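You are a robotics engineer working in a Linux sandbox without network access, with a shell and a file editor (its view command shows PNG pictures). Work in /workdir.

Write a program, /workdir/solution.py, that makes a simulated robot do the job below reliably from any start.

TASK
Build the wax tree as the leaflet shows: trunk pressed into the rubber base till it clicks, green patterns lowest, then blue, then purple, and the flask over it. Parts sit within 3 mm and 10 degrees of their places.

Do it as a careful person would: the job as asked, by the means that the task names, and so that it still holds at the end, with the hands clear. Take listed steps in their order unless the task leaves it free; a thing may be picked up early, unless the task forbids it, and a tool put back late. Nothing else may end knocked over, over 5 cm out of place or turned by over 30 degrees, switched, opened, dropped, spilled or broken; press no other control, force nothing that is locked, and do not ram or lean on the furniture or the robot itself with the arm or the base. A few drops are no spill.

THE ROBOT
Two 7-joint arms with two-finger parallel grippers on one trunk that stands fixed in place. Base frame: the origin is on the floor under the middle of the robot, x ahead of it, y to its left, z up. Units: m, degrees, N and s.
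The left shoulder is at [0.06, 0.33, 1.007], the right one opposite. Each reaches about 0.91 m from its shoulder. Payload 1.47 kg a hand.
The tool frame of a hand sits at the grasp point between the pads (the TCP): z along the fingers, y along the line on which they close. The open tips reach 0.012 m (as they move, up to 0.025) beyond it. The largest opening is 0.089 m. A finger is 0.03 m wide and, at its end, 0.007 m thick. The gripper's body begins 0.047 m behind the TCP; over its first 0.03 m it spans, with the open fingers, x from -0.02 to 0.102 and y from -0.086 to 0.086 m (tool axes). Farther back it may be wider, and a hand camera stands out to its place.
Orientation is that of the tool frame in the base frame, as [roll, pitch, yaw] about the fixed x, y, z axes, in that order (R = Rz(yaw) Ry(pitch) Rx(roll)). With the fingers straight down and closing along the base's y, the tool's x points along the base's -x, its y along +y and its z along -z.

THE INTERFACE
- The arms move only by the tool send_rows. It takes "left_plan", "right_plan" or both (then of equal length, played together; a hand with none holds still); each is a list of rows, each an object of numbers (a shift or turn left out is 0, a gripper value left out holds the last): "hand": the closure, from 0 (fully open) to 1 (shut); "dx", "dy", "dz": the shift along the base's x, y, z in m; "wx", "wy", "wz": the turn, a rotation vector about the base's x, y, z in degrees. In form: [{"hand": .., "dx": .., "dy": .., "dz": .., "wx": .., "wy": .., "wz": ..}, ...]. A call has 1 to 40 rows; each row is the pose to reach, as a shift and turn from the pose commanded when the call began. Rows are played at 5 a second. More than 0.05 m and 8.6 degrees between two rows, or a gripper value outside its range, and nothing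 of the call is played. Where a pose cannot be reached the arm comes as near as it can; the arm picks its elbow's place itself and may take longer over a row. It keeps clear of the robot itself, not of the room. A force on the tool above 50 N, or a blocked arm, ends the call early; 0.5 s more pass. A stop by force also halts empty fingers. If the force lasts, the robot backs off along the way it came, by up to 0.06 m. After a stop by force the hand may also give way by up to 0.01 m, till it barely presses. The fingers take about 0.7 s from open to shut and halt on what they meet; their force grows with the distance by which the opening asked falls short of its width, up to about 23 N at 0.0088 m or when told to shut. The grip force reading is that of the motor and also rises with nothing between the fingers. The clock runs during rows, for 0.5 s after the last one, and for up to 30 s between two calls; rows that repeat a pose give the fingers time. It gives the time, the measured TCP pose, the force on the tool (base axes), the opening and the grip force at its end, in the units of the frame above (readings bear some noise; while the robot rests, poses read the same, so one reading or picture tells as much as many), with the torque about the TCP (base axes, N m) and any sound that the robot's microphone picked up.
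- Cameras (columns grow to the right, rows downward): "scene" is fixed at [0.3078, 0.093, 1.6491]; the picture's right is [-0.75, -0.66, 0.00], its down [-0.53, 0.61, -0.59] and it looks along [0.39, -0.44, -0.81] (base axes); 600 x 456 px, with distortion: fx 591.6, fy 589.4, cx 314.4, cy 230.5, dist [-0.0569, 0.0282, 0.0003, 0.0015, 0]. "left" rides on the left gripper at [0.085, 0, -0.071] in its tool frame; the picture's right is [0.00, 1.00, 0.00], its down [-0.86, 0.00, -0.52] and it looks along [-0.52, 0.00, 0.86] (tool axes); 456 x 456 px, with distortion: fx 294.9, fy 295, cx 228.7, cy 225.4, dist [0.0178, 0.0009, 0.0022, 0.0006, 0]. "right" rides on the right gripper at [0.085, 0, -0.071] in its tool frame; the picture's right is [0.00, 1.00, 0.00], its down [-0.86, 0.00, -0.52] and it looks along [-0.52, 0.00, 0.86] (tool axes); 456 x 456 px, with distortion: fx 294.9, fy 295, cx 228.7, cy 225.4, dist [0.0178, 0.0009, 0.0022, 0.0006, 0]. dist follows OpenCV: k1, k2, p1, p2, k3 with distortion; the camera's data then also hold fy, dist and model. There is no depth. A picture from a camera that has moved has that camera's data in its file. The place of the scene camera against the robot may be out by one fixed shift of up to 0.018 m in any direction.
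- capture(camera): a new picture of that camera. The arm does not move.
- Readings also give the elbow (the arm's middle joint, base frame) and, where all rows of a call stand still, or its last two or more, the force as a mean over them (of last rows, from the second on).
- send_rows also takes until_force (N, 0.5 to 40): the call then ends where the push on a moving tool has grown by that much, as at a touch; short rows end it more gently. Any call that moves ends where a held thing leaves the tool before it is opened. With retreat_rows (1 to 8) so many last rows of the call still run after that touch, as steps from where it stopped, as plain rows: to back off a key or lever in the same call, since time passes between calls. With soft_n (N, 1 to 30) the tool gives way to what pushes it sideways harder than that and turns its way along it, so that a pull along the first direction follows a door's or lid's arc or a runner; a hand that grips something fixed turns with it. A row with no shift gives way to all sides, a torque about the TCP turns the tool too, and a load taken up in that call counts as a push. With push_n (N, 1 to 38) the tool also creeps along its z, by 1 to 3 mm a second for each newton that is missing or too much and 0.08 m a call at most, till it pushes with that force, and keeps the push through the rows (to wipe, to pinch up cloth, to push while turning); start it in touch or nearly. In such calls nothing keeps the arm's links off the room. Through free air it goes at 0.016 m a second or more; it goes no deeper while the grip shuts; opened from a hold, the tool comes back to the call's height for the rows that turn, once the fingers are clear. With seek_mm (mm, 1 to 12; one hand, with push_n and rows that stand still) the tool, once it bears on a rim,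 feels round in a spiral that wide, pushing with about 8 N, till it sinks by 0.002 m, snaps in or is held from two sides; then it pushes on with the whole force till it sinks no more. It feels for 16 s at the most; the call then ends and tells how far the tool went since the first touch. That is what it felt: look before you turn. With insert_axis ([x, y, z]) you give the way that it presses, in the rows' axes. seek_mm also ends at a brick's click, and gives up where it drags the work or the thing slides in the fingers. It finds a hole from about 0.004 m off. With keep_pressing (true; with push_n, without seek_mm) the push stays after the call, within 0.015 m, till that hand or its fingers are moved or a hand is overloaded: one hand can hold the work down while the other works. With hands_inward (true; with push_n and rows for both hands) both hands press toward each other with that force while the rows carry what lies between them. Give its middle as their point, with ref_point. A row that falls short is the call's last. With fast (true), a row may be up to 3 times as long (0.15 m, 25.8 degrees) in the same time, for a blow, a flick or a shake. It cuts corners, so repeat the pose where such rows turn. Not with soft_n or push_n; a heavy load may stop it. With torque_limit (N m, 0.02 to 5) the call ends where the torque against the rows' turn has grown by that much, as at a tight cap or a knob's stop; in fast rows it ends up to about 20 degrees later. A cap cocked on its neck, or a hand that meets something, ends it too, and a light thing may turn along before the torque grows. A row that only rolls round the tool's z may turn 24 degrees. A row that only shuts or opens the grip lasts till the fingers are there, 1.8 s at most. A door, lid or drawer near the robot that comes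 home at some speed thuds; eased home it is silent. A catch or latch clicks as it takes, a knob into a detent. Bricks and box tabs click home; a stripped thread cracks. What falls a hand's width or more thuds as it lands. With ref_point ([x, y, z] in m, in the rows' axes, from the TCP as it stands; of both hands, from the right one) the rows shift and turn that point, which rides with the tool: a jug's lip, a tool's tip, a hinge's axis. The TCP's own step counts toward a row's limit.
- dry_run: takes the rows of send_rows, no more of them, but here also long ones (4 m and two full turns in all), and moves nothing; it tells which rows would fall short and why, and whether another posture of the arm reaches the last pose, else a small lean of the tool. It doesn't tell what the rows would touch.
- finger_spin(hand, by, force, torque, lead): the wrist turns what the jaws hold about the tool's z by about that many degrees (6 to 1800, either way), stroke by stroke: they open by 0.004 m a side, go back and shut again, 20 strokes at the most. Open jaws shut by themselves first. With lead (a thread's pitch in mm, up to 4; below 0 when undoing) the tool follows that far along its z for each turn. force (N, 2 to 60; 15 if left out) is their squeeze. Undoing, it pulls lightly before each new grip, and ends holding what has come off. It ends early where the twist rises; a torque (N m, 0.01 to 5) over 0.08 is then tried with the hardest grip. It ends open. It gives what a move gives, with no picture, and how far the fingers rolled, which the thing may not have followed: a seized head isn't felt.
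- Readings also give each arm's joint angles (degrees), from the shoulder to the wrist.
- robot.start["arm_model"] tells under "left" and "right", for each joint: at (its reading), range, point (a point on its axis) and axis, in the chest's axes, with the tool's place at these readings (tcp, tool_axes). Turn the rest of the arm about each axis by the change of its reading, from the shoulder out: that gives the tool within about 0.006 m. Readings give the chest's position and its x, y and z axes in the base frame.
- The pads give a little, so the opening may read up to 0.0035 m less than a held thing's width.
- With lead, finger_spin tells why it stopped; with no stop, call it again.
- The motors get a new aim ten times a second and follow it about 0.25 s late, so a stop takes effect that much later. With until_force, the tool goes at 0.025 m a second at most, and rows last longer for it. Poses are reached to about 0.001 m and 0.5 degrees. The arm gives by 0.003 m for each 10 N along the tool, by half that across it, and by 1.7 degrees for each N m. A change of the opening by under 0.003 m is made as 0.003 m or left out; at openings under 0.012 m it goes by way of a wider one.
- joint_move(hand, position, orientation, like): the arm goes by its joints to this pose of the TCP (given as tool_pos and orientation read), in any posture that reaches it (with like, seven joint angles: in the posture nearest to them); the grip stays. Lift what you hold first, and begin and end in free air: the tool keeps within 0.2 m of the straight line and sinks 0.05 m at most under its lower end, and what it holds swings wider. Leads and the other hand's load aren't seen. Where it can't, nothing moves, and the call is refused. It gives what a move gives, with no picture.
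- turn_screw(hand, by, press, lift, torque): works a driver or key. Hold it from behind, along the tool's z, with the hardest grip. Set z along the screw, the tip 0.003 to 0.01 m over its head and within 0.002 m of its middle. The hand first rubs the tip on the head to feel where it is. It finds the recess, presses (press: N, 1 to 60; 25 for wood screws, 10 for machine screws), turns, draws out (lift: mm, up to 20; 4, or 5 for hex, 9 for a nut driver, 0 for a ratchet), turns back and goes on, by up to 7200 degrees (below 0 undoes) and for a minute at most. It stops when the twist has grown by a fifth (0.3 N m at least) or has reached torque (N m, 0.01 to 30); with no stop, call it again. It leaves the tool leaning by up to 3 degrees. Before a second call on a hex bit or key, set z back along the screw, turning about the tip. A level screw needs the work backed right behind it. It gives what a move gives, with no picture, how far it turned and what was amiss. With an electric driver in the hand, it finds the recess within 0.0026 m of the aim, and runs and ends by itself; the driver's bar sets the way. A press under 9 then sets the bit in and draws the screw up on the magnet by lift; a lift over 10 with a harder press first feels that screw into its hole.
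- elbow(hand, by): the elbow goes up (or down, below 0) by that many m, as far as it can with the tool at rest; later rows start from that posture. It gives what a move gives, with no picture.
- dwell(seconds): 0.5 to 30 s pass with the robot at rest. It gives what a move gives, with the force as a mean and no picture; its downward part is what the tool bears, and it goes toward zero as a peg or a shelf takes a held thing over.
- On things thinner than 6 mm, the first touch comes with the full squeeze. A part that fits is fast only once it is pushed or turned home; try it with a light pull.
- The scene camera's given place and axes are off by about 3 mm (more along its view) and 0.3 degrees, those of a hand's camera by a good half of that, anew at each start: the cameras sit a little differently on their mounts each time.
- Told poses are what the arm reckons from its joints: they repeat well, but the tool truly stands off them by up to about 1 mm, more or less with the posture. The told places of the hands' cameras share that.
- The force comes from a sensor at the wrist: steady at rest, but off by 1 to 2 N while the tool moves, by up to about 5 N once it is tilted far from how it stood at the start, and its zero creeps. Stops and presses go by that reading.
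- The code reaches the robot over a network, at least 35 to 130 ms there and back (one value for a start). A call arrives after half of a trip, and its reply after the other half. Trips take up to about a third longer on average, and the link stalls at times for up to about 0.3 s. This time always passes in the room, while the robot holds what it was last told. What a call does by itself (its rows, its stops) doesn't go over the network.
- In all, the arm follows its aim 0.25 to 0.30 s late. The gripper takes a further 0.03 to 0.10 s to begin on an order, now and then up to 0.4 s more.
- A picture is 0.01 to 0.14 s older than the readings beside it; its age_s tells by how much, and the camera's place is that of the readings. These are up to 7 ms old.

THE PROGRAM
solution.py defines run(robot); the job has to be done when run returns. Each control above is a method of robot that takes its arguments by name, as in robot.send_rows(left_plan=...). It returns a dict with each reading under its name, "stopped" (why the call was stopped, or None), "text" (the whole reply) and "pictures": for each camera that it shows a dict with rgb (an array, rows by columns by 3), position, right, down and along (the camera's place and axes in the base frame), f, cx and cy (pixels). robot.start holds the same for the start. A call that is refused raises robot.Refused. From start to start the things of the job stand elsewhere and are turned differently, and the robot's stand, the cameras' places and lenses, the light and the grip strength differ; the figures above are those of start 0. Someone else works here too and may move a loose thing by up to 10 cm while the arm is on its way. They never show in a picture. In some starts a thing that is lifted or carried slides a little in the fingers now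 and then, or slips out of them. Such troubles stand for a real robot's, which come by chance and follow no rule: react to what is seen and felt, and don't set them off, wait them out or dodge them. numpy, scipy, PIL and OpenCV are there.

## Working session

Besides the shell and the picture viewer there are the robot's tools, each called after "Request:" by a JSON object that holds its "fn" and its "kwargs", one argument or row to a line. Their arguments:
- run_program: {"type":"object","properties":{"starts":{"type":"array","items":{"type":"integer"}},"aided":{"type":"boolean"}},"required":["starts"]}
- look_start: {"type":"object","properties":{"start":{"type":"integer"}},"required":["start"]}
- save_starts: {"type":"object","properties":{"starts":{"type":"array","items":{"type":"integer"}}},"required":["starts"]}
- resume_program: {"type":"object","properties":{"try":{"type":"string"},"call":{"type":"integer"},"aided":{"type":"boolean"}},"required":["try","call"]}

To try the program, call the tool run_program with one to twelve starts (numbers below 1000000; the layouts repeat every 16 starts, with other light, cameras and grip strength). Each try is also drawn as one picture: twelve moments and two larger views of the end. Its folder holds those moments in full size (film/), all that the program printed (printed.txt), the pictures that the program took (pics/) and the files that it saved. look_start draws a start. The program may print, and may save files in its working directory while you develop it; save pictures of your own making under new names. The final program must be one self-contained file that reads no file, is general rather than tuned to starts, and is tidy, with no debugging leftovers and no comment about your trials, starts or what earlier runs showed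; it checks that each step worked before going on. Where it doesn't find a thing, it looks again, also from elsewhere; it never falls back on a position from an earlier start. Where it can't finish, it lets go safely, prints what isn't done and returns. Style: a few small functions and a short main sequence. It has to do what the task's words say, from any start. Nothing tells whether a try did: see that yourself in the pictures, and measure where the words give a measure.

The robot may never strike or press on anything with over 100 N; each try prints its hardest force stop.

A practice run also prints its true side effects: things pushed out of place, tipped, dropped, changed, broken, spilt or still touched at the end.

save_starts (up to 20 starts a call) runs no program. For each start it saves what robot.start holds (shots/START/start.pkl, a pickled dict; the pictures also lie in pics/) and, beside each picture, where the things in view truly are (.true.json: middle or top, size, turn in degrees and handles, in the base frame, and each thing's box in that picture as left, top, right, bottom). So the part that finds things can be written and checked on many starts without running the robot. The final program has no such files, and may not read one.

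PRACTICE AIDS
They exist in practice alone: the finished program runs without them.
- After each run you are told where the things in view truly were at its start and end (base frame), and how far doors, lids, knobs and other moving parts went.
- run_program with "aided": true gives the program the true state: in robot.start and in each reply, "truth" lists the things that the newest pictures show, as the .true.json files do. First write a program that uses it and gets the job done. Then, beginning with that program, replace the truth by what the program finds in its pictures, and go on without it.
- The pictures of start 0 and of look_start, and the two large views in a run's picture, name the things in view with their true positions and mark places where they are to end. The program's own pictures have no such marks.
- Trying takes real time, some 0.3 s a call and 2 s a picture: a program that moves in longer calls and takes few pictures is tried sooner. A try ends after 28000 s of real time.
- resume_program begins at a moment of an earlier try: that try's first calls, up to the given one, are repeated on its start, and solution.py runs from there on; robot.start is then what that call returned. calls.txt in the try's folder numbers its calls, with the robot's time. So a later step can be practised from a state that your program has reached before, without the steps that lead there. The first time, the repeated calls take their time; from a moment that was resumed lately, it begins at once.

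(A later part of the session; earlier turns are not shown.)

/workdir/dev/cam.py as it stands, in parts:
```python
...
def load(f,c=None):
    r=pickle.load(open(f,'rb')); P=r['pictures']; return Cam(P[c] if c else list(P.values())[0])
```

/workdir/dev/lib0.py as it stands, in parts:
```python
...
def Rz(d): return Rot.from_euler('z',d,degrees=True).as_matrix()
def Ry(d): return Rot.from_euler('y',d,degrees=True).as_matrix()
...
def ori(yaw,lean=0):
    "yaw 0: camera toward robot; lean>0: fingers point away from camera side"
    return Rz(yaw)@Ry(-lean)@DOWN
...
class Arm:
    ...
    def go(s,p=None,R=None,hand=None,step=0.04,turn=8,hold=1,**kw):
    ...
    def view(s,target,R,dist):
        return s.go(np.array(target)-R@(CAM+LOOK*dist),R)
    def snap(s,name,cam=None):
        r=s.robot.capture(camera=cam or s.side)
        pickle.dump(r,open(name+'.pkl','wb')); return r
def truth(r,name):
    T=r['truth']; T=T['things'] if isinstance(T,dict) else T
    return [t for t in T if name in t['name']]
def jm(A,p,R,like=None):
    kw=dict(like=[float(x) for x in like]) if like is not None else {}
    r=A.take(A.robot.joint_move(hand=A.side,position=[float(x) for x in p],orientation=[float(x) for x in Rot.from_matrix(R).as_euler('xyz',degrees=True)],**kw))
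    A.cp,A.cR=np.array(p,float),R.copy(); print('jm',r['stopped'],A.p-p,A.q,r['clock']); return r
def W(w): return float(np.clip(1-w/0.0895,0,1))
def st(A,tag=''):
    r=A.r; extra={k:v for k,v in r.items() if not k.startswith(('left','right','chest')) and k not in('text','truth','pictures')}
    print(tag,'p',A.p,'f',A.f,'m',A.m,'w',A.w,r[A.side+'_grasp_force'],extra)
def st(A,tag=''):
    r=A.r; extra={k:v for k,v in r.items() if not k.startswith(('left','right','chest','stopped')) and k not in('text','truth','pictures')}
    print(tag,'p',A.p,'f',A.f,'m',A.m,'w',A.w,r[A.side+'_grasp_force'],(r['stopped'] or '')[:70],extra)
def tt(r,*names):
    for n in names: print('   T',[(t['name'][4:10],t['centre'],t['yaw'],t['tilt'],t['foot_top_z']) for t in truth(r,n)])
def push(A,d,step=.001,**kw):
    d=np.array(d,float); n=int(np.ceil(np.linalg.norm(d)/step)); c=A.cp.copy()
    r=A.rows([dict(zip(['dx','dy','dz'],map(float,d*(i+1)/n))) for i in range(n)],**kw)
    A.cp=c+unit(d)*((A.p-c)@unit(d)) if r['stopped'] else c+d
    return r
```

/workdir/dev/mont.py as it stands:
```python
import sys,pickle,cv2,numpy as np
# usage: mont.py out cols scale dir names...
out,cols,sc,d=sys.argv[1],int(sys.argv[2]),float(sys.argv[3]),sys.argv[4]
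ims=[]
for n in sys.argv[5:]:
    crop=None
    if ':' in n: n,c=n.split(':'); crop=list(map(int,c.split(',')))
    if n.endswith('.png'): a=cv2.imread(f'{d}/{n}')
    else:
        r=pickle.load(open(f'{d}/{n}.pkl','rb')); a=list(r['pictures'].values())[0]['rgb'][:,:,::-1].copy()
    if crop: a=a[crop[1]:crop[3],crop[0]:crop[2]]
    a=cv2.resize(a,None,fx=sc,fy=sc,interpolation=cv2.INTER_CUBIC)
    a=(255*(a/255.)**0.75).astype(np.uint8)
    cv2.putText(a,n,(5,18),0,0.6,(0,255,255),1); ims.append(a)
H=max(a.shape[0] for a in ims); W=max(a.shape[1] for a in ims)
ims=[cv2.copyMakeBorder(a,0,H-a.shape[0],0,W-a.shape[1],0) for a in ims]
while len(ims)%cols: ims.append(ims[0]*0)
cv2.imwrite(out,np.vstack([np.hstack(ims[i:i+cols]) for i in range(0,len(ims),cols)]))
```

View /workdir/v/m.png

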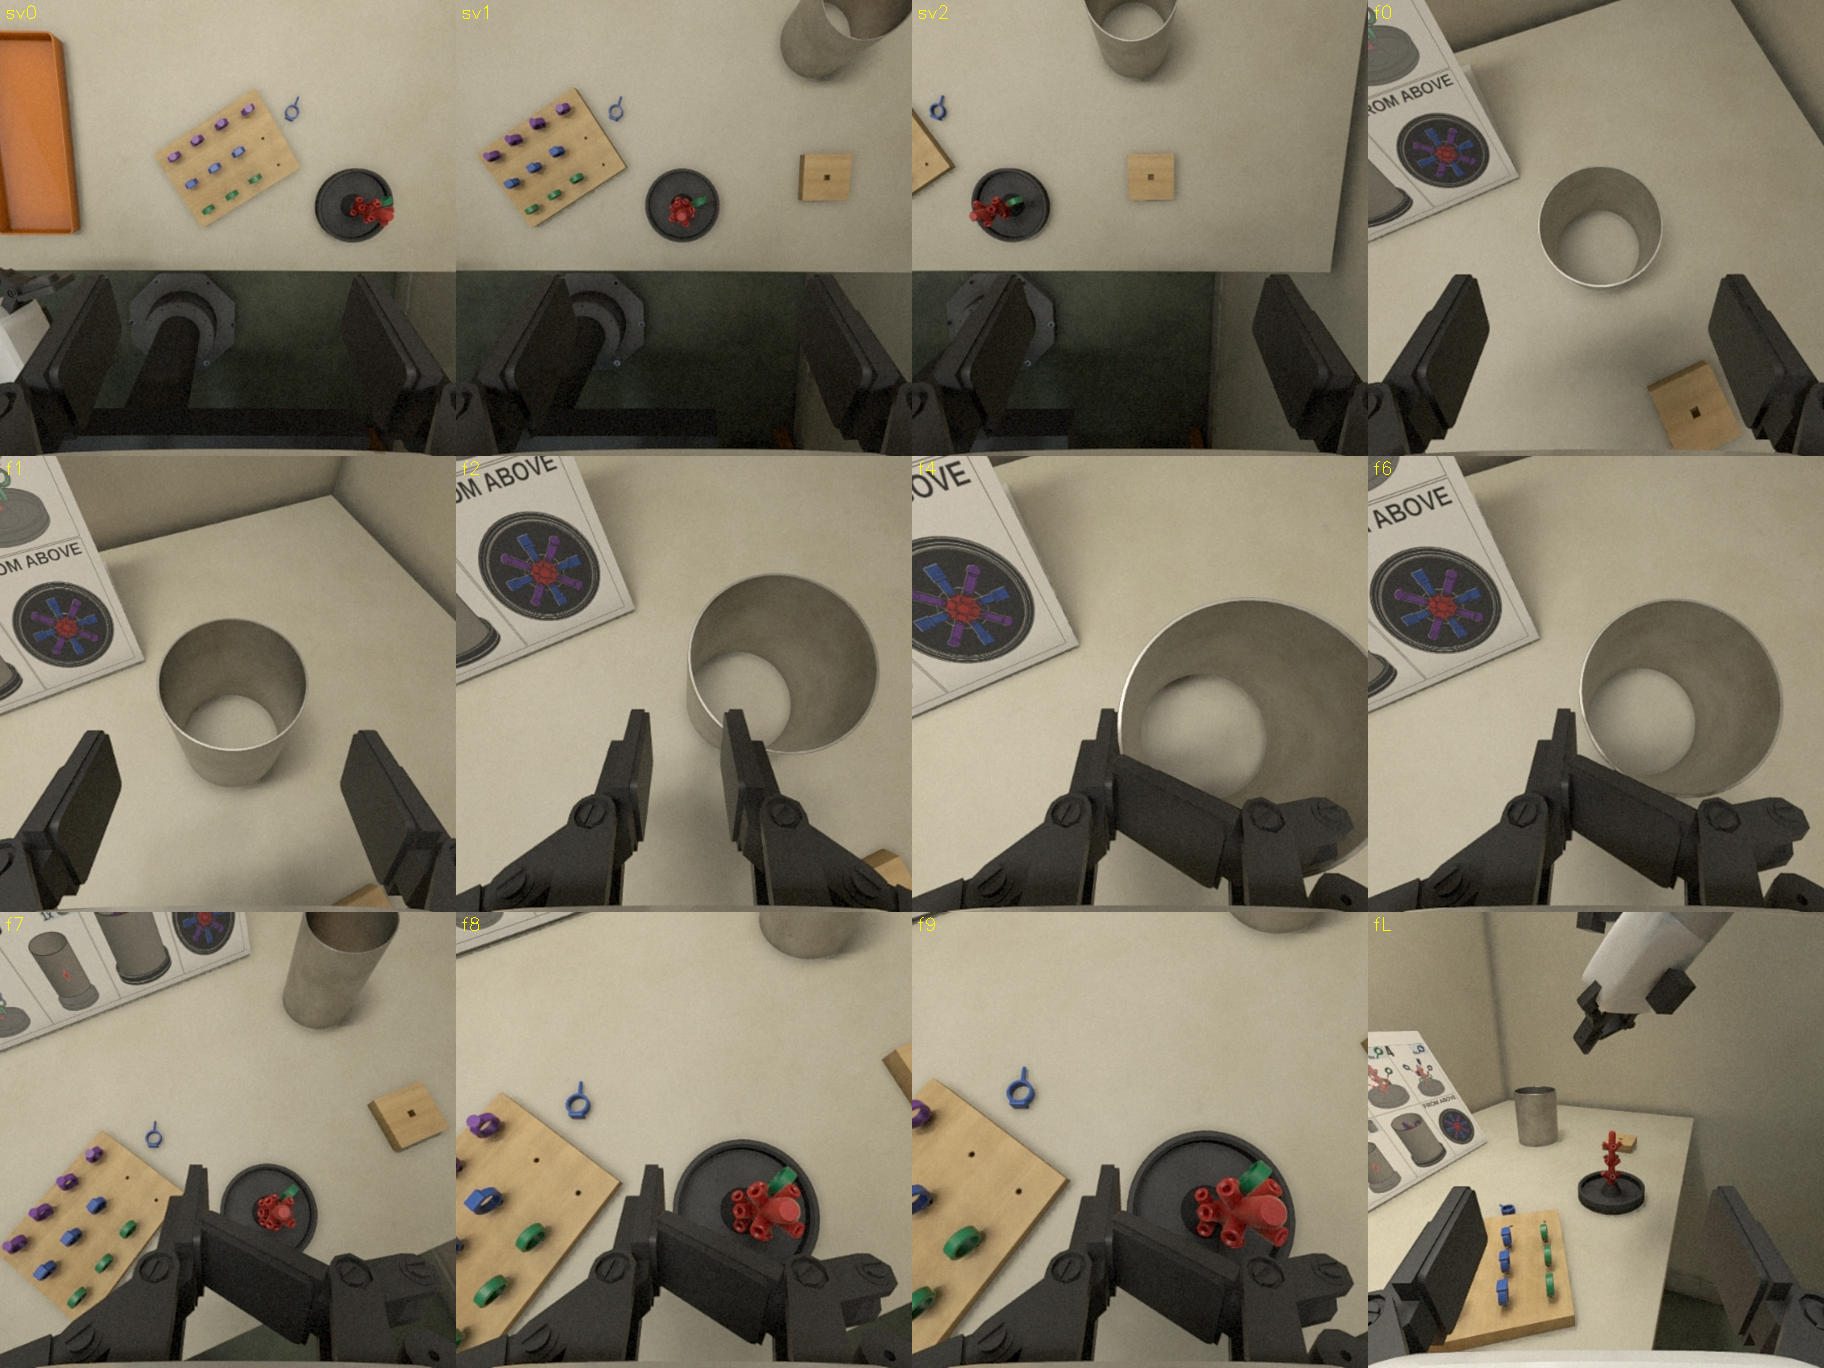

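View /workdir/v/m2.png

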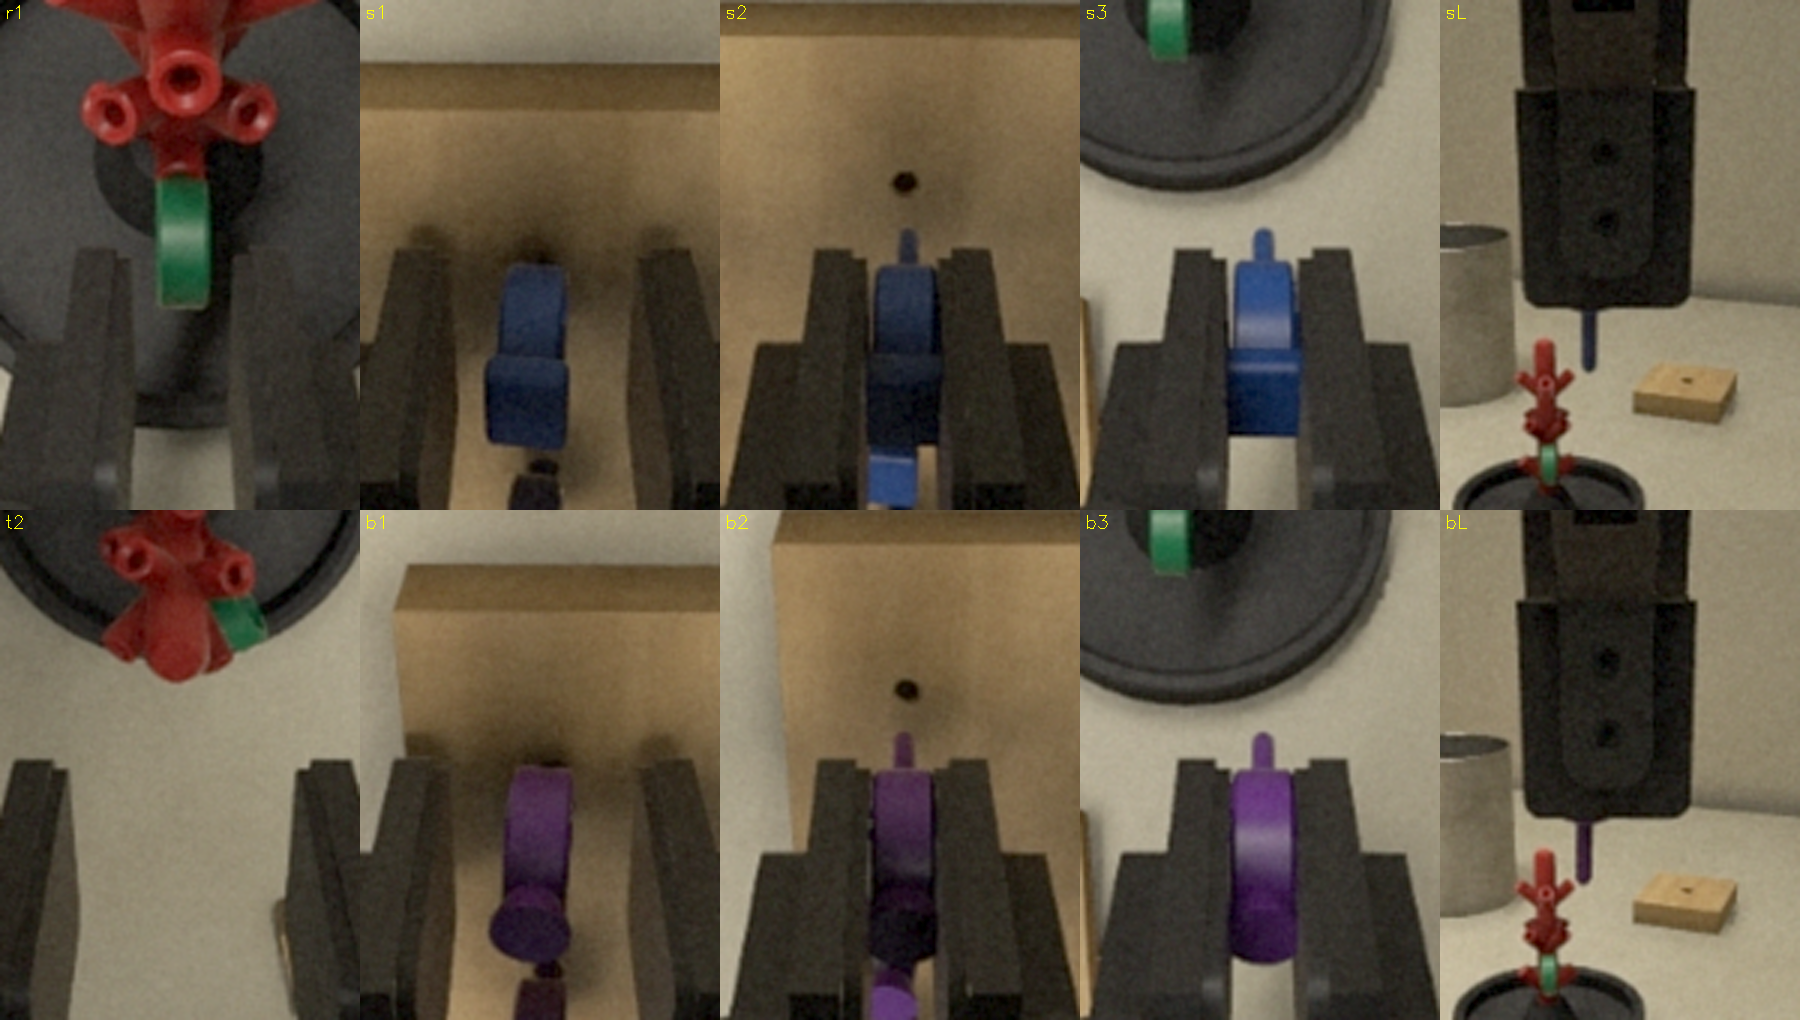

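```bash
cd /workdir/dev; python3 - <<'E'
import json,numpy as np
L={}
for i in range(16):
    T={}
    for c in ['scene','left','right']:
        for t in json.load(open(f'../shots/{i}/pics/000_{c}.true.json'))['things']: T[(t['name'],tuple(t['centre']))]=t
    L[i]=list(T.values())
json.dump(L,open('layouts.json','w'))
E
cat > t7.py <<'E'
def run(robot):
    A=Arm(robot,'right'); L=Arm(robot,'left'); Z=np.array([0,0,1.]); S=robot.start
    T=truth(S,'sprue trunk')[0]; B=truth(S,'sprue base')[0]; F=np.array(truth(S,'flask')[0]['centre'])+Z*.065
    tr=np.array(T['centre']); b=np.array(B['centre'])
    L.go([.36,.36,1.1])
    jm(A,[0.6,-0.4,1.12],ori(0,35),[-4,0,0,100,0,45,-4])
    for i,y in enumerate([-.2,-.4,-.6]):
        A.go([.62,y,1.12],ori(0,35),hold=2); A.snap(f'sv{i}'); print(A.q)
    A.view(tr+Z*.04,ori(-60,0),0.18); A.snap('tr0')
    A.go([tr[0],tr[1],.895],ori(T['yaw'],0),hand=W(.03),hold=3); A.snap('tr1')
    A.go(A.cp+Z*.04); A.go([b[0],b[1],.93],hand=0)
    A.view(b,ori(-70,30),0.19); A.snap('b0')
    A.view(b+Z*.013,ori(-70,-5),0.155); A.snap('b1')
    A.go(A.cp+Z*.08,hand=W(.025))
    for n in ['wax band','wax bezel']:
        P=truth(S,n)[1]; A.go(np.r_[P['centre'][:2],.7695+.05],ori(P['yaw'],0),hold=2); A.snap(n[4:])
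    A.go(A.cp+Z*.15)
    yaw=np.degrees(np.arctan2(F[1]+.33,F[0]-.06))-10; R=ori(yaw,40)
    G=F+Rz(yaw)@[0,.049,-.017]-R[:,2]*.014
    jm(A,G+Z*.07,R,[-20,45,0,70,0,25,0]); A.go(hand=W(.04),hold=2); A.snap('f0')
    push(A,-Z*.07,step=.005,until_force=3); st(A,'at'); print(A.q); A.go(hand=1,hold=3); st(A,'grip')
    A.go(G+Z*.02,step=.004,hold=3); st(A,'lift'); tt(A.snap('f1'),'flask')
    A.go(G+Z*.15+[-.03,0,0],step=.02); d=np.r_[b[:2]-F[:2],0]
    A.go(G+Z*.15+d,step=.02,hold=3); st(A,'over'); tt(A.snap('f2'),'flask')
    push(A,-Z*.12,step=.005,until_force=4); st(A,'low'); tt(A.snap('f3'),'flask','base')
    push(A,-Z*.03,step=.002,until_force=6); st(A,'low'); A.go(hand=W(.025),hold=3); A.go(A.cp+Z*.06,step=.01); tt(A.snap('f4'),'flask','base')
E
cat lib0.py t7.py > ../solution.py
```

```text
(no output)
```

Request:
{"fn": "run_program", "kwargs": {
  "starts": [1,4,7,8,12,13],
  "aided": true
}}

```text
start 1: the program ran to its end; ended at 60 s after 40 calls; force stops 0; side effects: none; picture: runs/008_start1/film.png
truly, at the start (base frame, m): rubber sprue base middle [0.705, -0.38, 0.752], turned -90.0 degrees; wax band pattern middle [0.606, -0.135, 0.763], turned -99.0 degrees; wax band pattern middle [0.599, -0.177, 0.763], turned -99.0 degrees; wax band pattern middle [0.592, -0.218, 0.763], turned -99.0 degrees; wax band pattern middle [0.585, -0.26, 0.763], turned -99.0 degrees; wax signet pattern middle [0.651, -0.143, 0.764], turned -99.0 degrees; wax signet pattern middle [0.644, -0.184, 0.764], turned -99.0 degrees; wax signet pattern middle [0.637, -0.226, 0.764], turned -99.0 degrees; wax signet pattern middle [0.631, -0.267, 0.764], turned -99.0 degrees; wax bezel pattern middle [0.696, -0.15, 0.766], turned -99.0 degrees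; wax bezel pattern middle [0.69, -0.192, 0.766], turned -99.0 degrees; wax bezel pattern middle [0.683, -0.233, 0.766], turned -99.0 degrees; wax bezel pattern middle [0.676, -0.275, 0.766], turned -99.0 degrees; casting flask middle [0.804, -0.509, 0.805], turned -85.0 degrees; wax sprue trunk middle [0.607, -0.591, 0.801], turned -84.0 degrees; trunk holder middle [0.607, -0.591, 0.75], turned -84.0 degrees
truly, at the end (base frame, m): rubber sprue base middle [0.705, -0.38, 0.752], turned -90.0 degrees; wax band pattern middle [0.606, -0.135, 0.763], turned -99.0 degrees; wax band pattern middle [0.599, -0.177, 0.763], turned -99.0 degrees; wax band pattern middle [0.592, -0.218, 0.763], turned -99.0 degrees; wax band pattern middle [0.585, -0.26, 0.763], turned -99.0 degrees; wax signet pattern middle [0.651, -0.143, 0.764], turned -99.0 degrees; wax signet pattern middle [0.644, -0.184, 0.764], turned -99.0 degrees; wax signet pattern middle [0.637, -0.226, 0.764], turned -99.0 degrees; wax signet pattern middle [0.631, -0.267, 0.764], turned -99.0 degrees; wax bezel pattern middle [0.696, -0.15, 0.766], turned -99.0 degrees; wax bezel pattern middle [0.69, -0.192, 0.766], turned -99.0 degrees; wax bezel pattern middle [0.683, -0.233, 0.766], turned -99.0 degrees; wax bezel pattern middle [0.676, -0.275, 0.766], turned -99.0 degrees; casting flask middle [0.708, -0.384, 0.822], turned -90.0 degrees; pattern block middle [0.641, -0.205, 0.748], turned -99.0 degrees; wax tree leaflet middle [1.018, -0.272, 0.873], turned -102.0 degrees
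jm None [-0.0001 -0.0002  0.    ] [-21.3 -12.   11.4 118.5  12.3  39.2 -16.5] 6.5
[-16.7  -6.5  30.7 111.9  -7.9  39.9  19.4]
[-20.6  -8.1  11.4 114.7  10.6  39.  -14.9]
[-28.7   5.6  -1.9  97.9  23.4  47.9 -41.9]
jm None [-0.0002 -0.0005  0.0001] [  1.5  39.6 -13.4  84.3  -8.6  18.5  24.9] 33.8
at p [ 0.8157 -0.4611  0.8638] f [-0.4 -0.5 -0.3] m [ 0.05 -0.06  0.07] w 0.0396 0.1  {'clock': 38.9}
[  2.1  46.3 -14.6  85.6  -8.7  10.9  27.1]
grip p [ 0.815  -0.4606  0.864 ] f [-0.9 -1.3 -0.4] m [ 0.18 -0.11  0.06] w 0.0085 28.2  {'clock': 40.6}
lift p [ 0.8154 -0.4601  0.8834] f [-0.3 -0.6 -5.6] m [ 0.28 -0.15  0.06] w 0.0085 28.2  {'clock': 43.0}
   T [('ing fl', [0.8, -0.503, 0.825], -91.0, 1, [0.759, 0.891])]
over p [ 0.7166 -0.3312  1.0135] f [-0.2 -0.7 -5.4] m [ 0.29 -0.12  0.06] w 0.0085 27.8  {'clock': 48.1}
   T [('ing fl', [0.7, -0.374, 0.955], -91.0, 1, [0.889, 1.02])]
low p [ 0.7166 -0.3318  0.8931] f [-0.5 -0.9 -5.8] m [ 0.28 -0.19  0.09] w 0.0085 27.5  {'clock': 53.5}
   T [('ing fl', [0.701, -0.375, 0.835], -91.0, 1, [0.769, 0.9])]
   T [('er spr', [0.705, -0.38, 0.752], -90.0, 0, [0.74, 0.765])]
low p [ 0.7164 -0.3314  0.8849] f [-0.2 -1.1 -3. ] m [ 0.27 -0.14  0.08] w 0.0085 28.2 stopped in row 8 (right hand): the force on the tool changed by as muc {'clock': 55.7}
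   T [('ing fl', [0.708, -0.384, 0.822], -90.0, 11, [0.744, 0.899])]
   T [('er spr', [0.705, -0.38, 0.752], -90.0, 0, [0.74, 0.765])]

start 4: the program ran to its end; ended at 62 s after 40 calls; force stops 0; side effects: none; picture: runs/008_start4/film.png
truly, at the start (base frame, m): rubber sprue base middle [0.688, -0.374, 0.752], turned -56.0 degrees; wax band pattern middle [0.6, -0.073, 0.763], turned -102.0 degrees; wax band pattern middle [0.592, -0.114, 0.763], turned -102.0 degrees; wax band pattern middle [0.583, -0.155, 0.763], turned -102.0 degrees; wax band pattern middle [0.575, -0.196, 0.763], turned -102.0 degrees; wax signet pattern middle [0.645, -0.082, 0.764], turned -102.0 degrees; wax signet pattern middle [0.637, -0.123, 0.764], turned -102.0 degrees; wax signet pattern middle [0.628, -0.164, 0.764], turned -102.0 degrees; wax signet pattern middle [0.62, -0.205, 0.764], turned -102.0 degrees; wax bezel pattern middle [0.69, -0.091, 0.766], turned -102.0 degrees; wax bezel pattern middle [0.682, -0.132, 0.766], turned -102.0 degrees; wax bezel pattern middle [0.673, -0.174, 0.766], turned -102.0 degrees; wax bezel pattern middle [0.665, -0.215, 0.766], turned -102.0 degrees; casting flask middle [0.68, -0.671, 0.805], turned -67.0 degrees; wax sprue trunk middle [0.599, -0.55, 0.801], turned -93.0 degrees; trunk holder middle [0.599, -0.55, 0.75], turned -93.0 degrees
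truly, at the end (base frame, m): rubber sprue base middle [0.688, -0.374, 0.752], turned -56.0 degrees; wax band pattern middle [0.6, -0.073, 0.763], turned -102.0 degrees; wax band pattern middle [0.592, -0.114, 0.763], turned -102.0 degrees; wax band pattern middle [0.583, -0.155, 0.763], turned -102.0 degrees; wax band pattern middle [0.575, -0.196, 0.763], turned -102.0 degrees; wax signet pattern middle [0.645, -0.082, 0.764], turned -102.0 degrees; wax signet pattern middle [0.637, -0.123, 0.764], turned -102.0 degrees; wax signet pattern middle [0.628, -0.164, 0.764], turned -102.0 degrees; wax signet pattern middle [0.62, -0.205, 0.764], turned -102.0 degrees; wax bezel pattern middle [0.69, -0.091, 0.766], turned -102.0 degrees; wax bezel pattern middle [0.682, -0.132, 0.766], turned -102.0 degrees; wax bezel pattern middle [0.673, -0.174, 0.766], turned -102.0 degrees; wax bezel pattern middle [0.665, -0.215, 0.766], turned -102.0 degrees; casting flask middle [0.691, -0.379, 0.821], turned -71.0 degrees; wax sprue trunk middle [0.599, -0.55, 0.801], turned -93.0 degrees; pattern block middle [0.633, -0.144, 0.748], turned -102.0 degrees
jm None [ 0.0002 -0.0004  0.0004] [-21.9 -12.   12.  118.3  12.4  39.4 -16.6] 6.5
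[-17.2  -6.4  31.1 111.8  -7.9  40.1  19.4]
[-21.1  -8.2  11.9 114.8  10.7  39.  -15. ]
[-29.3   5.7  -1.4  97.6  23.2  48.1 -41.7]
jm None [-0.0002 -0.0002 -0.0001] [ -8.9  29.2 -17.6 101.9 -13.7  11.6  30. ] 35.0
at p [ 0.7037 -0.6274  0.8639] f [ 0.1 -0.4  0.1] m [0.06 0.03 0.02] w 0.0391 0.1  {'clock': 40.1}
[ -7.7  36.9 -19.6 103.1 -13.7   3.2  32.8]
grip p [ 0.7036 -0.6276  0.8639] f [-0.7 -1.7  0.1] m [0.11 0.05 0.01] w 0.0085 27.6  {'clock': 42.0}
lift p [ 0.704  -0.6274  0.8834] f [ 0.2 -0.4 -4.9] m [ 0.26 -0.09  0.01] w 0.0085 28.0  {'clock': 44.4}
   T [('ing fl', [0.677, -0.665, 0.825], -72.0, 1, [0.759, 0.89])]
over p [ 0.7117 -0.3301  1.0135] f [ 0.1 -0.5 -5.2] m [ 0.25 -0.11  0.02] w 0.0085 28.0  {'clock': 50.9}
   T [('ing fl', [0.685, -0.369, 0.955], -72.0, 1, [0.89, 1.021])]
low p [ 0.711  -0.3306  0.8933] f [ 0.  -0.3 -4.9] m [ 0.24 -0.12  0.01] w 0.0085 27.9  {'clock': 56.4}
   T [('ing fl', [0.684, -0.369, 0.835], -72.0, 1, [0.769, 0.901])]
   T [('er spr', [0.688, -0.374, 0.752], -56.0, 0, [0.74, 0.765])]
low p [ 0.7123 -0.3305  0.8843] f [ 0.6 -0.6 -3.4] m [ 0.22 -0.07  0.  ] w 0.0085 28.4 stopped in row 8 (right hand): the force on the tool changed by as muc {'clock': 58.8}
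   T [('ing fl', [0.691, -0.379, 0.821], -71.0, 10, [0.746, 0.896])]
   T [('er spr', [0.688, -0.374, 0.752], -56.0, 0, [0.74, 0.765])]

start 7: the program ran to its end; ended at 66 s after 40 calls; force stops 0; side effects: none; picture: runs/008_start7/film.png
truly, at the start (base frame, m): rubber sprue base middle [0.678, -0.404, 0.752], turned -61.0 degrees; wax band pattern middle [0.626, -0.05, 0.763], turned -111.0 degrees; wax band pattern middle [0.61, -0.089, 0.763], turned -111.0 degrees; wax band pattern middle [0.595, -0.128, 0.763], turned -111.0 degrees; wax band pattern middle [0.579, -0.167, 0.763], turned -111.0 degrees; wax signet pattern middle [0.668, -0.066, 0.764], turned -111.0 degrees; wax signet pattern middle [0.653, -0.105, 0.764], turned -111.0 degrees; wax signet pattern middle [0.638, -0.145, 0.764], turned -111.0 degrees; wax signet pattern middle [0.622, -0.184, 0.764], turned -111.0 degrees; wax bezel pattern middle [0.711, -0.083, 0.766], turned -111.0 degrees; wax bezel pattern middle [0.696, -0.122, 0.766], turned -111.0 degrees; wax bezel pattern middle [0.68, -0.161, 0.766], turned -111.0 degrees; wax bezel pattern middle [0.665, -0.2, 0.766], turned -111.0 degrees; casting flask middle [0.784, -0.599, 0.805], turned -66.0 degrees; wax sprue trunk middle [0.589, -0.575, 0.801], turned -102.0 degrees; pattern block middle [0.645, -0.125, 0.748], turned -111.0 degrees
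truly, at the end (base frame, m): rubber sprue base middle [0.678, -0.403, 0.752], turned -61.0 degrees; wax band pattern middle [0.626, -0.05, 0.763], turned -111.0 degrees; wax band pattern middle [0.61, -0.089, 0.763], turned -111.0 degrees; wax band pattern middle [0.595, -0.128, 0.763], turned -111.0 degrees; wax band pattern middle [0.579, -0.167, 0.763], turned -111.0 degrees; wax signet pattern middle [0.668, -0.066, 0.764], turned -111.0 degrees; wax signet pattern middle [0.653, -0.105, 0.764], turned -111.0 degrees; wax signet pattern middle [0.638, -0.145, 0.764], turned -111.0 degrees; wax signet pattern middle [0.622, -0.184, 0.764], turned -111.0 degrees; wax bezel pattern middle [0.711, -0.083, 0.766], turned -111.0 degrees; wax bezel pattern middle [0.696, -0.122, 0.766], turned -111.0 degrees; wax bezel pattern middle [0.68, -0.161, 0.766], turned -111.0 degrees; wax bezel pattern middle [0.665, -0.2, 0.766], turned -111.0 degrees; casting flask middle [0.682, -0.408, 0.821], turned -70.0 degrees; wax sprue trunk middle [0.589, -0.575, 0.801], turned -102.0 degrees; pattern block middle [0.645, -0.125, 0.748], turned -111.0 degrees
jm None [0. 0. 0.] [-22.  -12.   12.1 118.4  12.6  39.3 -16.8] 7.2
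[-17.5  -6.5  31.4 112.   -7.8  39.8  19.2]
[-21.2  -8.1  12.1 114.6  10.8  39.1 -15.1]
[-29.3   5.6  -1.3  97.8  23.4  48.  -41.9]
jm None [ 0.0001 -0.0005  0.0002] [ -1.3  41.9 -18.7  82.   -0.1  19.3  19.3] 38.1
at p [ 0.8012 -0.5516  0.8633] f [-0.5 -1.4 -0.6] m [ 0.13 -0.1   0.14] w 0.0393 0.0  {'clock': 43.4}
[ -1.5  48.3 -18.5  83.5   0.4  11.7  20.8]
grip p [ 0.801  -0.5521  0.8635] f [-0.8 -2.3  0. ] m [ 0.22 -0.12  0.11] w 0.0084 28.1  {'clock': 45.3}
lift p [ 0.8007 -0.5519  0.8834] f [-0.4 -1.5 -5.4] m [ 0.36 -0.18  0.14] w 0.0084 27.8  {'clock': 47.8}
   T [('ing fl', [0.779, -0.595, 0.825], -73.0, 0, [0.76, 0.891])]
over p [ 0.6949 -0.3575  1.0133] f [-0.4 -1.4 -5.9] m [ 0.33 -0.22  0.13] w 0.0084 27.7  {'clock': 53.6}
   T [('ing fl', [0.674, -0.401, 0.955], -73.0, 1, [0.89, 1.021])]
low p [ 0.695  -0.3573  0.8933] f [-0.7 -1.5 -5.6] m [ 0.35 -0.23  0.15] w 0.0084 27.7  {'clock': 59.2}
   T [('ing fl', [0.674, -0.4, 0.835], -73.0, 1, [0.769, 0.901])]
   T [('er spr', [0.678, -0.404, 0.752], -61.0, 0, [0.74, 0.765])]
low p [ 0.6949 -0.3569  0.8845] f [-0.7 -1.6 -2.9] m [ 0.38 -0.15  0.16] w 0.0084 27.8 stopped in row 8 (right hand): the force on the tool changed by as muc {'clock': 61.6}
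   T [('ing fl', [0.682, -0.408, 0.821], -70.0, 11, [0.745, 0.897])]
   T [('er spr', [0.678, -0.403, 0.752], -61.0, 0, [0.74, 0.765])]

start 8: the program ran to its end; ended at 61 s after 40 calls; force stops 0; side effects: none; picture: runs/008_start8/film.png
truly, at the start (base frame, m): rubber sprue base middle [0.727, -0.411, 0.752], turned -94.0 degrees; wax band pattern middle [0.657, -0.123, 0.763], turned -112.0 degrees; wax band pattern middle [0.641, -0.162, 0.763], turned -112.0 degrees; wax band pattern middle [0.625, -0.2, 0.763], turned -112.0 degrees; wax band pattern middle [0.61, -0.239, 0.763], turned -112.0 degrees; wax signet pattern middle [0.699, -0.14, 0.764], turned -112.0 degrees; wax signet pattern middle [0.684, -0.179, 0.764], turned -112.0 degrees; wax signet pattern middle [0.668, -0.218, 0.764], turned -112.0 degrees; wax signet pattern middle [0.652, -0.257, 0.764], turned -112.0 degrees; wax bezel pattern middle [0.742, -0.157, 0.766], turned -112.0 degrees; wax bezel pattern middle [0.726, -0.196, 0.766], turned -112.0 degrees; wax bezel pattern middle [0.711, -0.235, 0.766], turned -112.0 degrees; wax bezel pattern middle [0.695, -0.274, 0.766], turned -112.0 degrees; casting flask middle [0.737, -0.624, 0.805], turned -70.0 degrees; wax sprue trunk middle [0.599, -0.467, 0.801], turned -77.0 degrees; trunk holder middle [0.599, -0.467, 0.75], turned -77.0 degrees
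truly, at the end (base frame, m): rubber sprue base middle [0.727, -0.41, 0.752], turned -94.0 degrees; wax band pattern middle [0.657, -0.123, 0.763], turned -112.0 degrees; wax band pattern middle [0.641, -0.162, 0.763], turned -112.0 degrees; wax band pattern middle [0.625, -0.2, 0.763], turned -112.0 degrees; wax band pattern middle [0.61, -0.239, 0.763], turned -112.0 degrees; wax signet pattern middle [0.699, -0.14, 0.764], turned -112.0 degrees; wax signet pattern middle [0.684, -0.179, 0.764], turned -112.0 degrees; wax signet pattern middle [0.668, -0.218, 0.764], turned -112.0 degrees; wax signet pattern middle [0.652, -0.257, 0.764], turned -112.0 degrees; wax bezel pattern middle [0.742, -0.157, 0.766], turned -112.0 degrees; wax bezel pattern middle [0.726, -0.196, 0.766], turned -112.0 degrees; wax bezel pattern middle [0.711, -0.235, 0.766], turned -112.0 degrees; wax bezel pattern middle [0.695, -0.274, 0.766], turned -112.0 degrees; casting flask middle [0.73, -0.414, 0.821], turned -75.0 degrees; wax sprue trunk middle [0.599, -0.467, 0.801], turned -77.0 degrees; wax tree leaflet middle [0.946, -0.353, 0.873], turned -88.0 degrees
jm None [ 0.0003 -0.0001 -0.0004] [-20.6 -11.8  10.9 118.3  12.1  39.4 -16.5] 6.9
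[-16.   -6.3  30.1 111.8  -8.3  40.   19.7]
[-20.   -8.1  11.  114.7  10.3  39.1 -14.7]
[-28.2   5.6  -2.5  97.7  23.4  48.  -41.9]
jm None [-0.0002 -0.0001  0.0001] [ -4.1  34.8 -17.7  93.3  -6.7  14.7  23.9] 34.2
at p [ 0.7561 -0.5779  0.8638] f [-0.1 -0.1  0.2] m [ 0.   -0.01 -0.01] w 0.0396 0.1  {'clock': 39.3}
[ -3.8  41.8 -18.3  94.7  -6.3   6.7  25.8]
grip p [ 0.756  -0.5784  0.8637] f [-1.3 -0.8  0.2] m [ 0.01 -0.05 -0.06] w 0.0085 28.3  {'clock': 41.1}
lift p [ 0.7568 -0.5781  0.8832] f [ 0.2  0.3 -5.1] m [ 0.17 -0.11 -0.05] w 0.0085 28.3  {'clock': 43.5}
   T [('ing fl', [0.734, -0.619, 0.825], -76.0, 0, [0.759, 0.89])]
over p [ 0.7467 -0.365   1.014 ] f [ 0.2 -0.1 -5.2] m [ 0.2  -0.13 -0.02] w 0.0085 27.9  {'clock': 49.1}
   T [('ing fl', [0.724, -0.406, 0.956], -76.0, 0, [0.89, 1.021])]
low p [ 0.7461 -0.3652  0.894 ] f [ 0.  -0.1 -4.9] m [ 0.21 -0.11  0.  ] w 0.0085 27.9  {'clock': 54.6}
   T [('ing fl', [0.723, -0.406, 0.835], -76.0, 0, [0.77, 0.901])]
   T [('er spr', [0.727, -0.411, 0.752], -94.0, 0, [0.74, 0.765])]
low p [ 0.7459 -0.3643  0.884 ] f [-0.1 -0.2 -2.6] m [ 0.16 -0.07 -0.03] w 0.0085 27.9 stopped in row 9 (right hand): the force on the tool changed by as muc {'clock': 56.9}
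   T [('ing fl', [0.73, -0.414, 0.821], -75.0, 11, [0.745, 0.898])]
   T [('er spr', [0.727, -0.41, 0.752], -94.0, 0, [0.74, 0.765])]

start 12: the program ran to its end; ended at 64 s after 40 calls; force stops 0; side effects: none; picture: runs/008_start12/film.png
truly, at the start (base frame, m): rubber sprue base middle [0.667, -0.41, 0.752], turned -93.0 degrees; wax band pattern middle [0.556, -0.138, 0.763], turned -79.0 degrees; wax band pattern middle [0.564, -0.179, 0.763], turned -79.0 degrees; wax band pattern middle [0.572, -0.221, 0.763], turned -79.0 degrees; wax band pattern middle [0.58, -0.262, 0.763], turned -79.0 degrees; wax signet pattern middle [0.601, -0.13, 0.764], turned -79.0 degrees; wax signet pattern middle [0.609, -0.171, 0.764], turned -79.0 degrees; wax signet pattern middle [0.617, -0.212, 0.764], turned -79.0 degrees; wax signet pattern middle [0.625, -0.253, 0.764], turned -79.0 degrees; wax bezel pattern middle [0.646, -0.121, 0.766], turned -79.0 degrees; wax bezel pattern middle [0.654, -0.162, 0.766], turned -79.0 degrees; wax bezel pattern middle [0.662, -0.203, 0.766], turned -79.0 degrees; wax bezel pattern middle [0.67, -0.245, 0.766], turned -79.0 degrees; casting flask middle [0.839, -0.642, 0.805], turned -62.0 degrees; wax sprue trunk middle [0.665, -0.57, 0.801], turned -128.0 degrees; pattern block middle [0.613, -0.191, 0.748], turned -79.0 degrees
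truly, at the end (base frame, m): rubber sprue base middle [0.667, -0.41, 0.752], turned -93.0 degrees; wax band pattern middle [0.556, -0.138, 0.763], turned -79.0 degrees; wax band pattern middle [0.564, -0.179, 0.763], turned -79.0 degrees; wax band pattern middle [0.572, -0.221, 0.763], turned -79.0 degrees; wax band pattern middle [0.58, -0.262, 0.763], turned -79.0 degrees; wax signet pattern middle [0.601, -0.13, 0.764], turned -79.0 degrees; wax signet pattern middle [0.609, -0.171, 0.764], turned -79.0 degrees; wax signet pattern middle [0.617, -0.212, 0.764], turned -79.0 degrees; wax signet pattern middle [0.625, -0.253, 0.764], turned -79.0 degrees; wax bezel pattern middle [0.646, -0.121, 0.766], turned -79.0 degrees; wax bezel pattern middle [0.654, -0.162, 0.766], turned -79.0 degrees; wax bezel pattern middle [0.662, -0.203, 0.766], turned -79.0 degrees; wax bezel pattern middle [0.67, -0.245, 0.766], turned -79.0 degrees; casting flask middle [0.671, -0.414, 0.821], turned -68.0 degrees; wax sprue trunk middle [0.665, -0.57, 0.801], turned -128.0 degrees; pattern block middle [0.613, -0.191, 0.748], turned -79.0 degrees
jm None [ 0.0003  0.0007 -0.0002] [-22.2 -12.   12.5 118.4  12.1  39.3 -16. ] 7.2
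[-17.4  -6.5  31.3 111.8  -7.8  40.1  19.2]
[-21.3  -8.1  12.2 114.6  10.6  39.2 -15. ]
[-29.4   5.6  -1.2  97.7  23.2  48.1 -41.8]
jm None [-0.0004 -0.0008  0.0003] [-11.5  59.2 -11.4  50.1  -2.6  32.8  19.4] 36.3
at p [ 0.8572 -0.5958  0.8639] f [ 0.   0.2 -0.3] m [-0.03 -0.02 -0.03] w 0.0396 0.1  {'clock': 41.3}
[-11.1  64.1 -12.1  52.8  -2.8  25.2  21.2]
grip p [ 0.857  -0.5962  0.8636] f [-1.1 -1.2 -0.2] m [ 0.05 -0.07 -0.02] w 0.0084 28.0  {'clock': 43.1}
lift p [ 0.8569 -0.596   0.8832] f [-0.1 -0.2 -5.3] m [ 0.22 -0.14  0.  ] w 0.0084 27.7  {'clock': 45.5}
   T [('ing fl', [0.834, -0.638, 0.825], -68.0, 1, [0.759, 0.891])]
over p [ 0.6855 -0.3637  1.0133] f [-0.2  0.  -5.2] m [ 0.2  -0.15 -0.01] w 0.0084 27.8  {'clock': 52.0}
   T [('ing fl', [0.663, -0.406, 0.955], -68.0, 1, [0.889, 1.021])]
low p [ 0.6855 -0.3636  0.8933] f [-0.1 -0.3 -5.4] m [ 0.22 -0.15  0.02] w 0.0084 27.8  {'clock': 57.5}
   T [('ing fl', [0.663, -0.406, 0.836], -68.0, 1, [0.77, 0.902])]
   T [('er spr', [0.667, -0.41, 0.752], -93.0, 0, [0.74, 0.765])]
low p [ 0.6853 -0.3632  0.8836] f [ 0.3 -0.1 -4.2] m [ 0.24 -0.17  0.01] w 0.0084 27.4 stopped in row 8 (right hand): the force on the tool changed by as muc {'clock': 59.8}
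   T [('ing fl', [0.671, -0.414, 0.821], -68.0, 11, [0.745, 0.898])]
   T [('er spr', [0.667, -0.41, 0.752], -93.0, 0, [0.74, 0.765])]

start 13: the program ran to its end; ended at 62 s after 40 calls; force stops 0; side effects: none; picture: runs/008_start13/film.png
truly, at the start (base frame, m): rubber sprue base middle [0.744, -0.357, 0.752], turned -85.0 degrees; wax band pattern middle [0.62, -0.103, 0.763], turned -84.0 degrees; wax band pattern middle [0.625, -0.144, 0.763], turned -84.0 degrees; wax band pattern middle [0.63, -0.186, 0.763], turned -84.0 degrees; wax band pattern middle [0.634, -0.228, 0.763], turned -84.0 degrees; wax signet pattern middle [0.666, -0.097, 0.764], turned -84.0 degrees; wax signet pattern middle [0.671, -0.139, 0.764], turned -84.0 degrees; wax signet pattern middle [0.675, -0.181, 0.764], turned -84.0 degrees; wax signet pattern middle [0.68, -0.223, 0.764], turned -84.0 degrees; wax bezel pattern middle [0.712, -0.092, 0.766], turned -84.0 degrees; wax bezel pattern middle [0.716, -0.134, 0.766], turned -84.0 degrees; wax bezel pattern middle [0.721, -0.176, 0.766], turned -84.0 degrees; wax bezel pattern middle [0.726, -0.218, 0.766], turned -84.0 degrees; casting flask middle [0.844, -0.521, 0.805], turned -81.0 degrees; wax sprue trunk middle [0.581, -0.479, 0.801], turned -129.0 degrees; trunk holder middle [0.581, -0.479, 0.75], turned -129.0 degrees
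truly, at the end (base frame, m): rubber sprue base middle [0.744, -0.357, 0.752], turned -85.0 degrees; wax band pattern middle [0.62, -0.103, 0.763], turned -84.0 degrees; wax band pattern middle [0.625, -0.144, 0.763], turned -84.0 degrees; wax band pattern middle [0.63, -0.186, 0.763], turned -84.0 degrees; wax band pattern middle [0.634, -0.228, 0.763], turned -84.0 degrees; wax signet pattern middle [0.666, -0.097, 0.764], turned -84.0 degrees; wax signet pattern middle [0.671, -0.139, 0.764], turned -84.0 degrees; wax signet pattern middle [0.675, -0.181, 0.764], turned -84.0 degrees; wax signet pattern middle [0.68, -0.223, 0.764], turned -84.0 degrees; wax bezel pattern middle [0.712, -0.092, 0.766], turned -84.0 degrees; wax bezel pattern middle [0.716, -0.134, 0.766], turned -84.0 degrees; wax bezel pattern middle [0.721, -0.176, 0.766], turned -84.0 degrees; wax bezel pattern middle [0.726, -0.218, 0.766], turned -84.0 degrees; casting flask middle [0.749, -0.361, 0.821], turned -87.0 degrees; wax sprue trunk middle [0.581, -0.479, 0.801], turned -129.0 degrees; pattern block middle [0.673, -0.16, 0.748], turned -84.0 degrees
jm None [0.0002 0.0005 0.0006] [-21.6 -12.   11.8 118.3  12.1  39.3 -16.3] 6.4
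[-17.   -6.4  31.  111.8  -8.3  40.1  19.8]
[-20.9  -8.1  11.8 114.7  10.4  39.1 -14.7]
[-29.    5.6  -1.6  97.7  23.2  48.  -41.7]
jm None [-0.0003 -0.0009  0.0006] [  0.8  49.4 -15.   68.1  -1.5  25.   19.9] 36.0
at p [ 0.8555 -0.4726  0.8632] f [-1.1  0.1  0.6] m [ 0.01 -0.06  0.03] w 0.0392 0.0  {'clock': 41.1}
[  1.   55.3 -15.3  70.   -1.4  17.4  21.5]
grip p [ 0.8554 -0.4729  0.8632] f [-1.6 -1.2  0.8] m [ 0.08 -0.04  0.03] w 0.0084 28.1  {'clock': 42.9}
lift p [ 0.8554 -0.472   0.8836] f [-1.   0.2 -4.2] m [ 0.22 -0.12  0.01] w 0.0084 28.0  {'clock': 45.3}
   T [('ing fl', [0.84, -0.516, 0.826], -87.0, 0, [0.76, 0.891])]
over p [ 0.7548 -0.3087  1.0135] f [-1.  0. -4.] m [ 0.25 -0.1   0.03] w 0.0084 27.7  {'clock': 50.6}
   T [('ing fl', [0.74, -0.353, 0.956], -87.0, 1, [0.89, 1.022])]
low p [ 0.7553 -0.3088  0.8935] f [-1.2  0.1 -4.4] m [ 0.22 -0.15  0.02] w 0.0084 27.6  {'clock': 56.0}
   T [('ing fl', [0.74, -0.353, 0.836], -87.0, 1, [0.77, 0.902])]
   T [('er spr', [0.744, -0.357, 0.752], -85.0, 0, [0.74, 0.765])]
low p [ 0.7557 -0.3084  0.8839] f [-1.6 -0.1 -2.4] m [ 0.28 -0.06  0.06] w 0.0084 27.8 stopped in row 7 (right hand): the force on the tool changed by as muc {'clock': 58.1}
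   T [('ing fl', [0.749, -0.361, 0.821], -87.0, 11, [0.744, 0.898])]
   T [('er spr', [0.744, -0.357, 0.752], -85.0, 0, [0.74, 0.765])]
```

```bash
cd /workdir
python3 dev/mont.py v/m.png 6 0.66 runs $(for n in sv1 sv2 b1 bezel f3; do for s in 1 4 7 8 12 13; do echo 008_start$s/$n; done; done)
```

```text
(no output)
```

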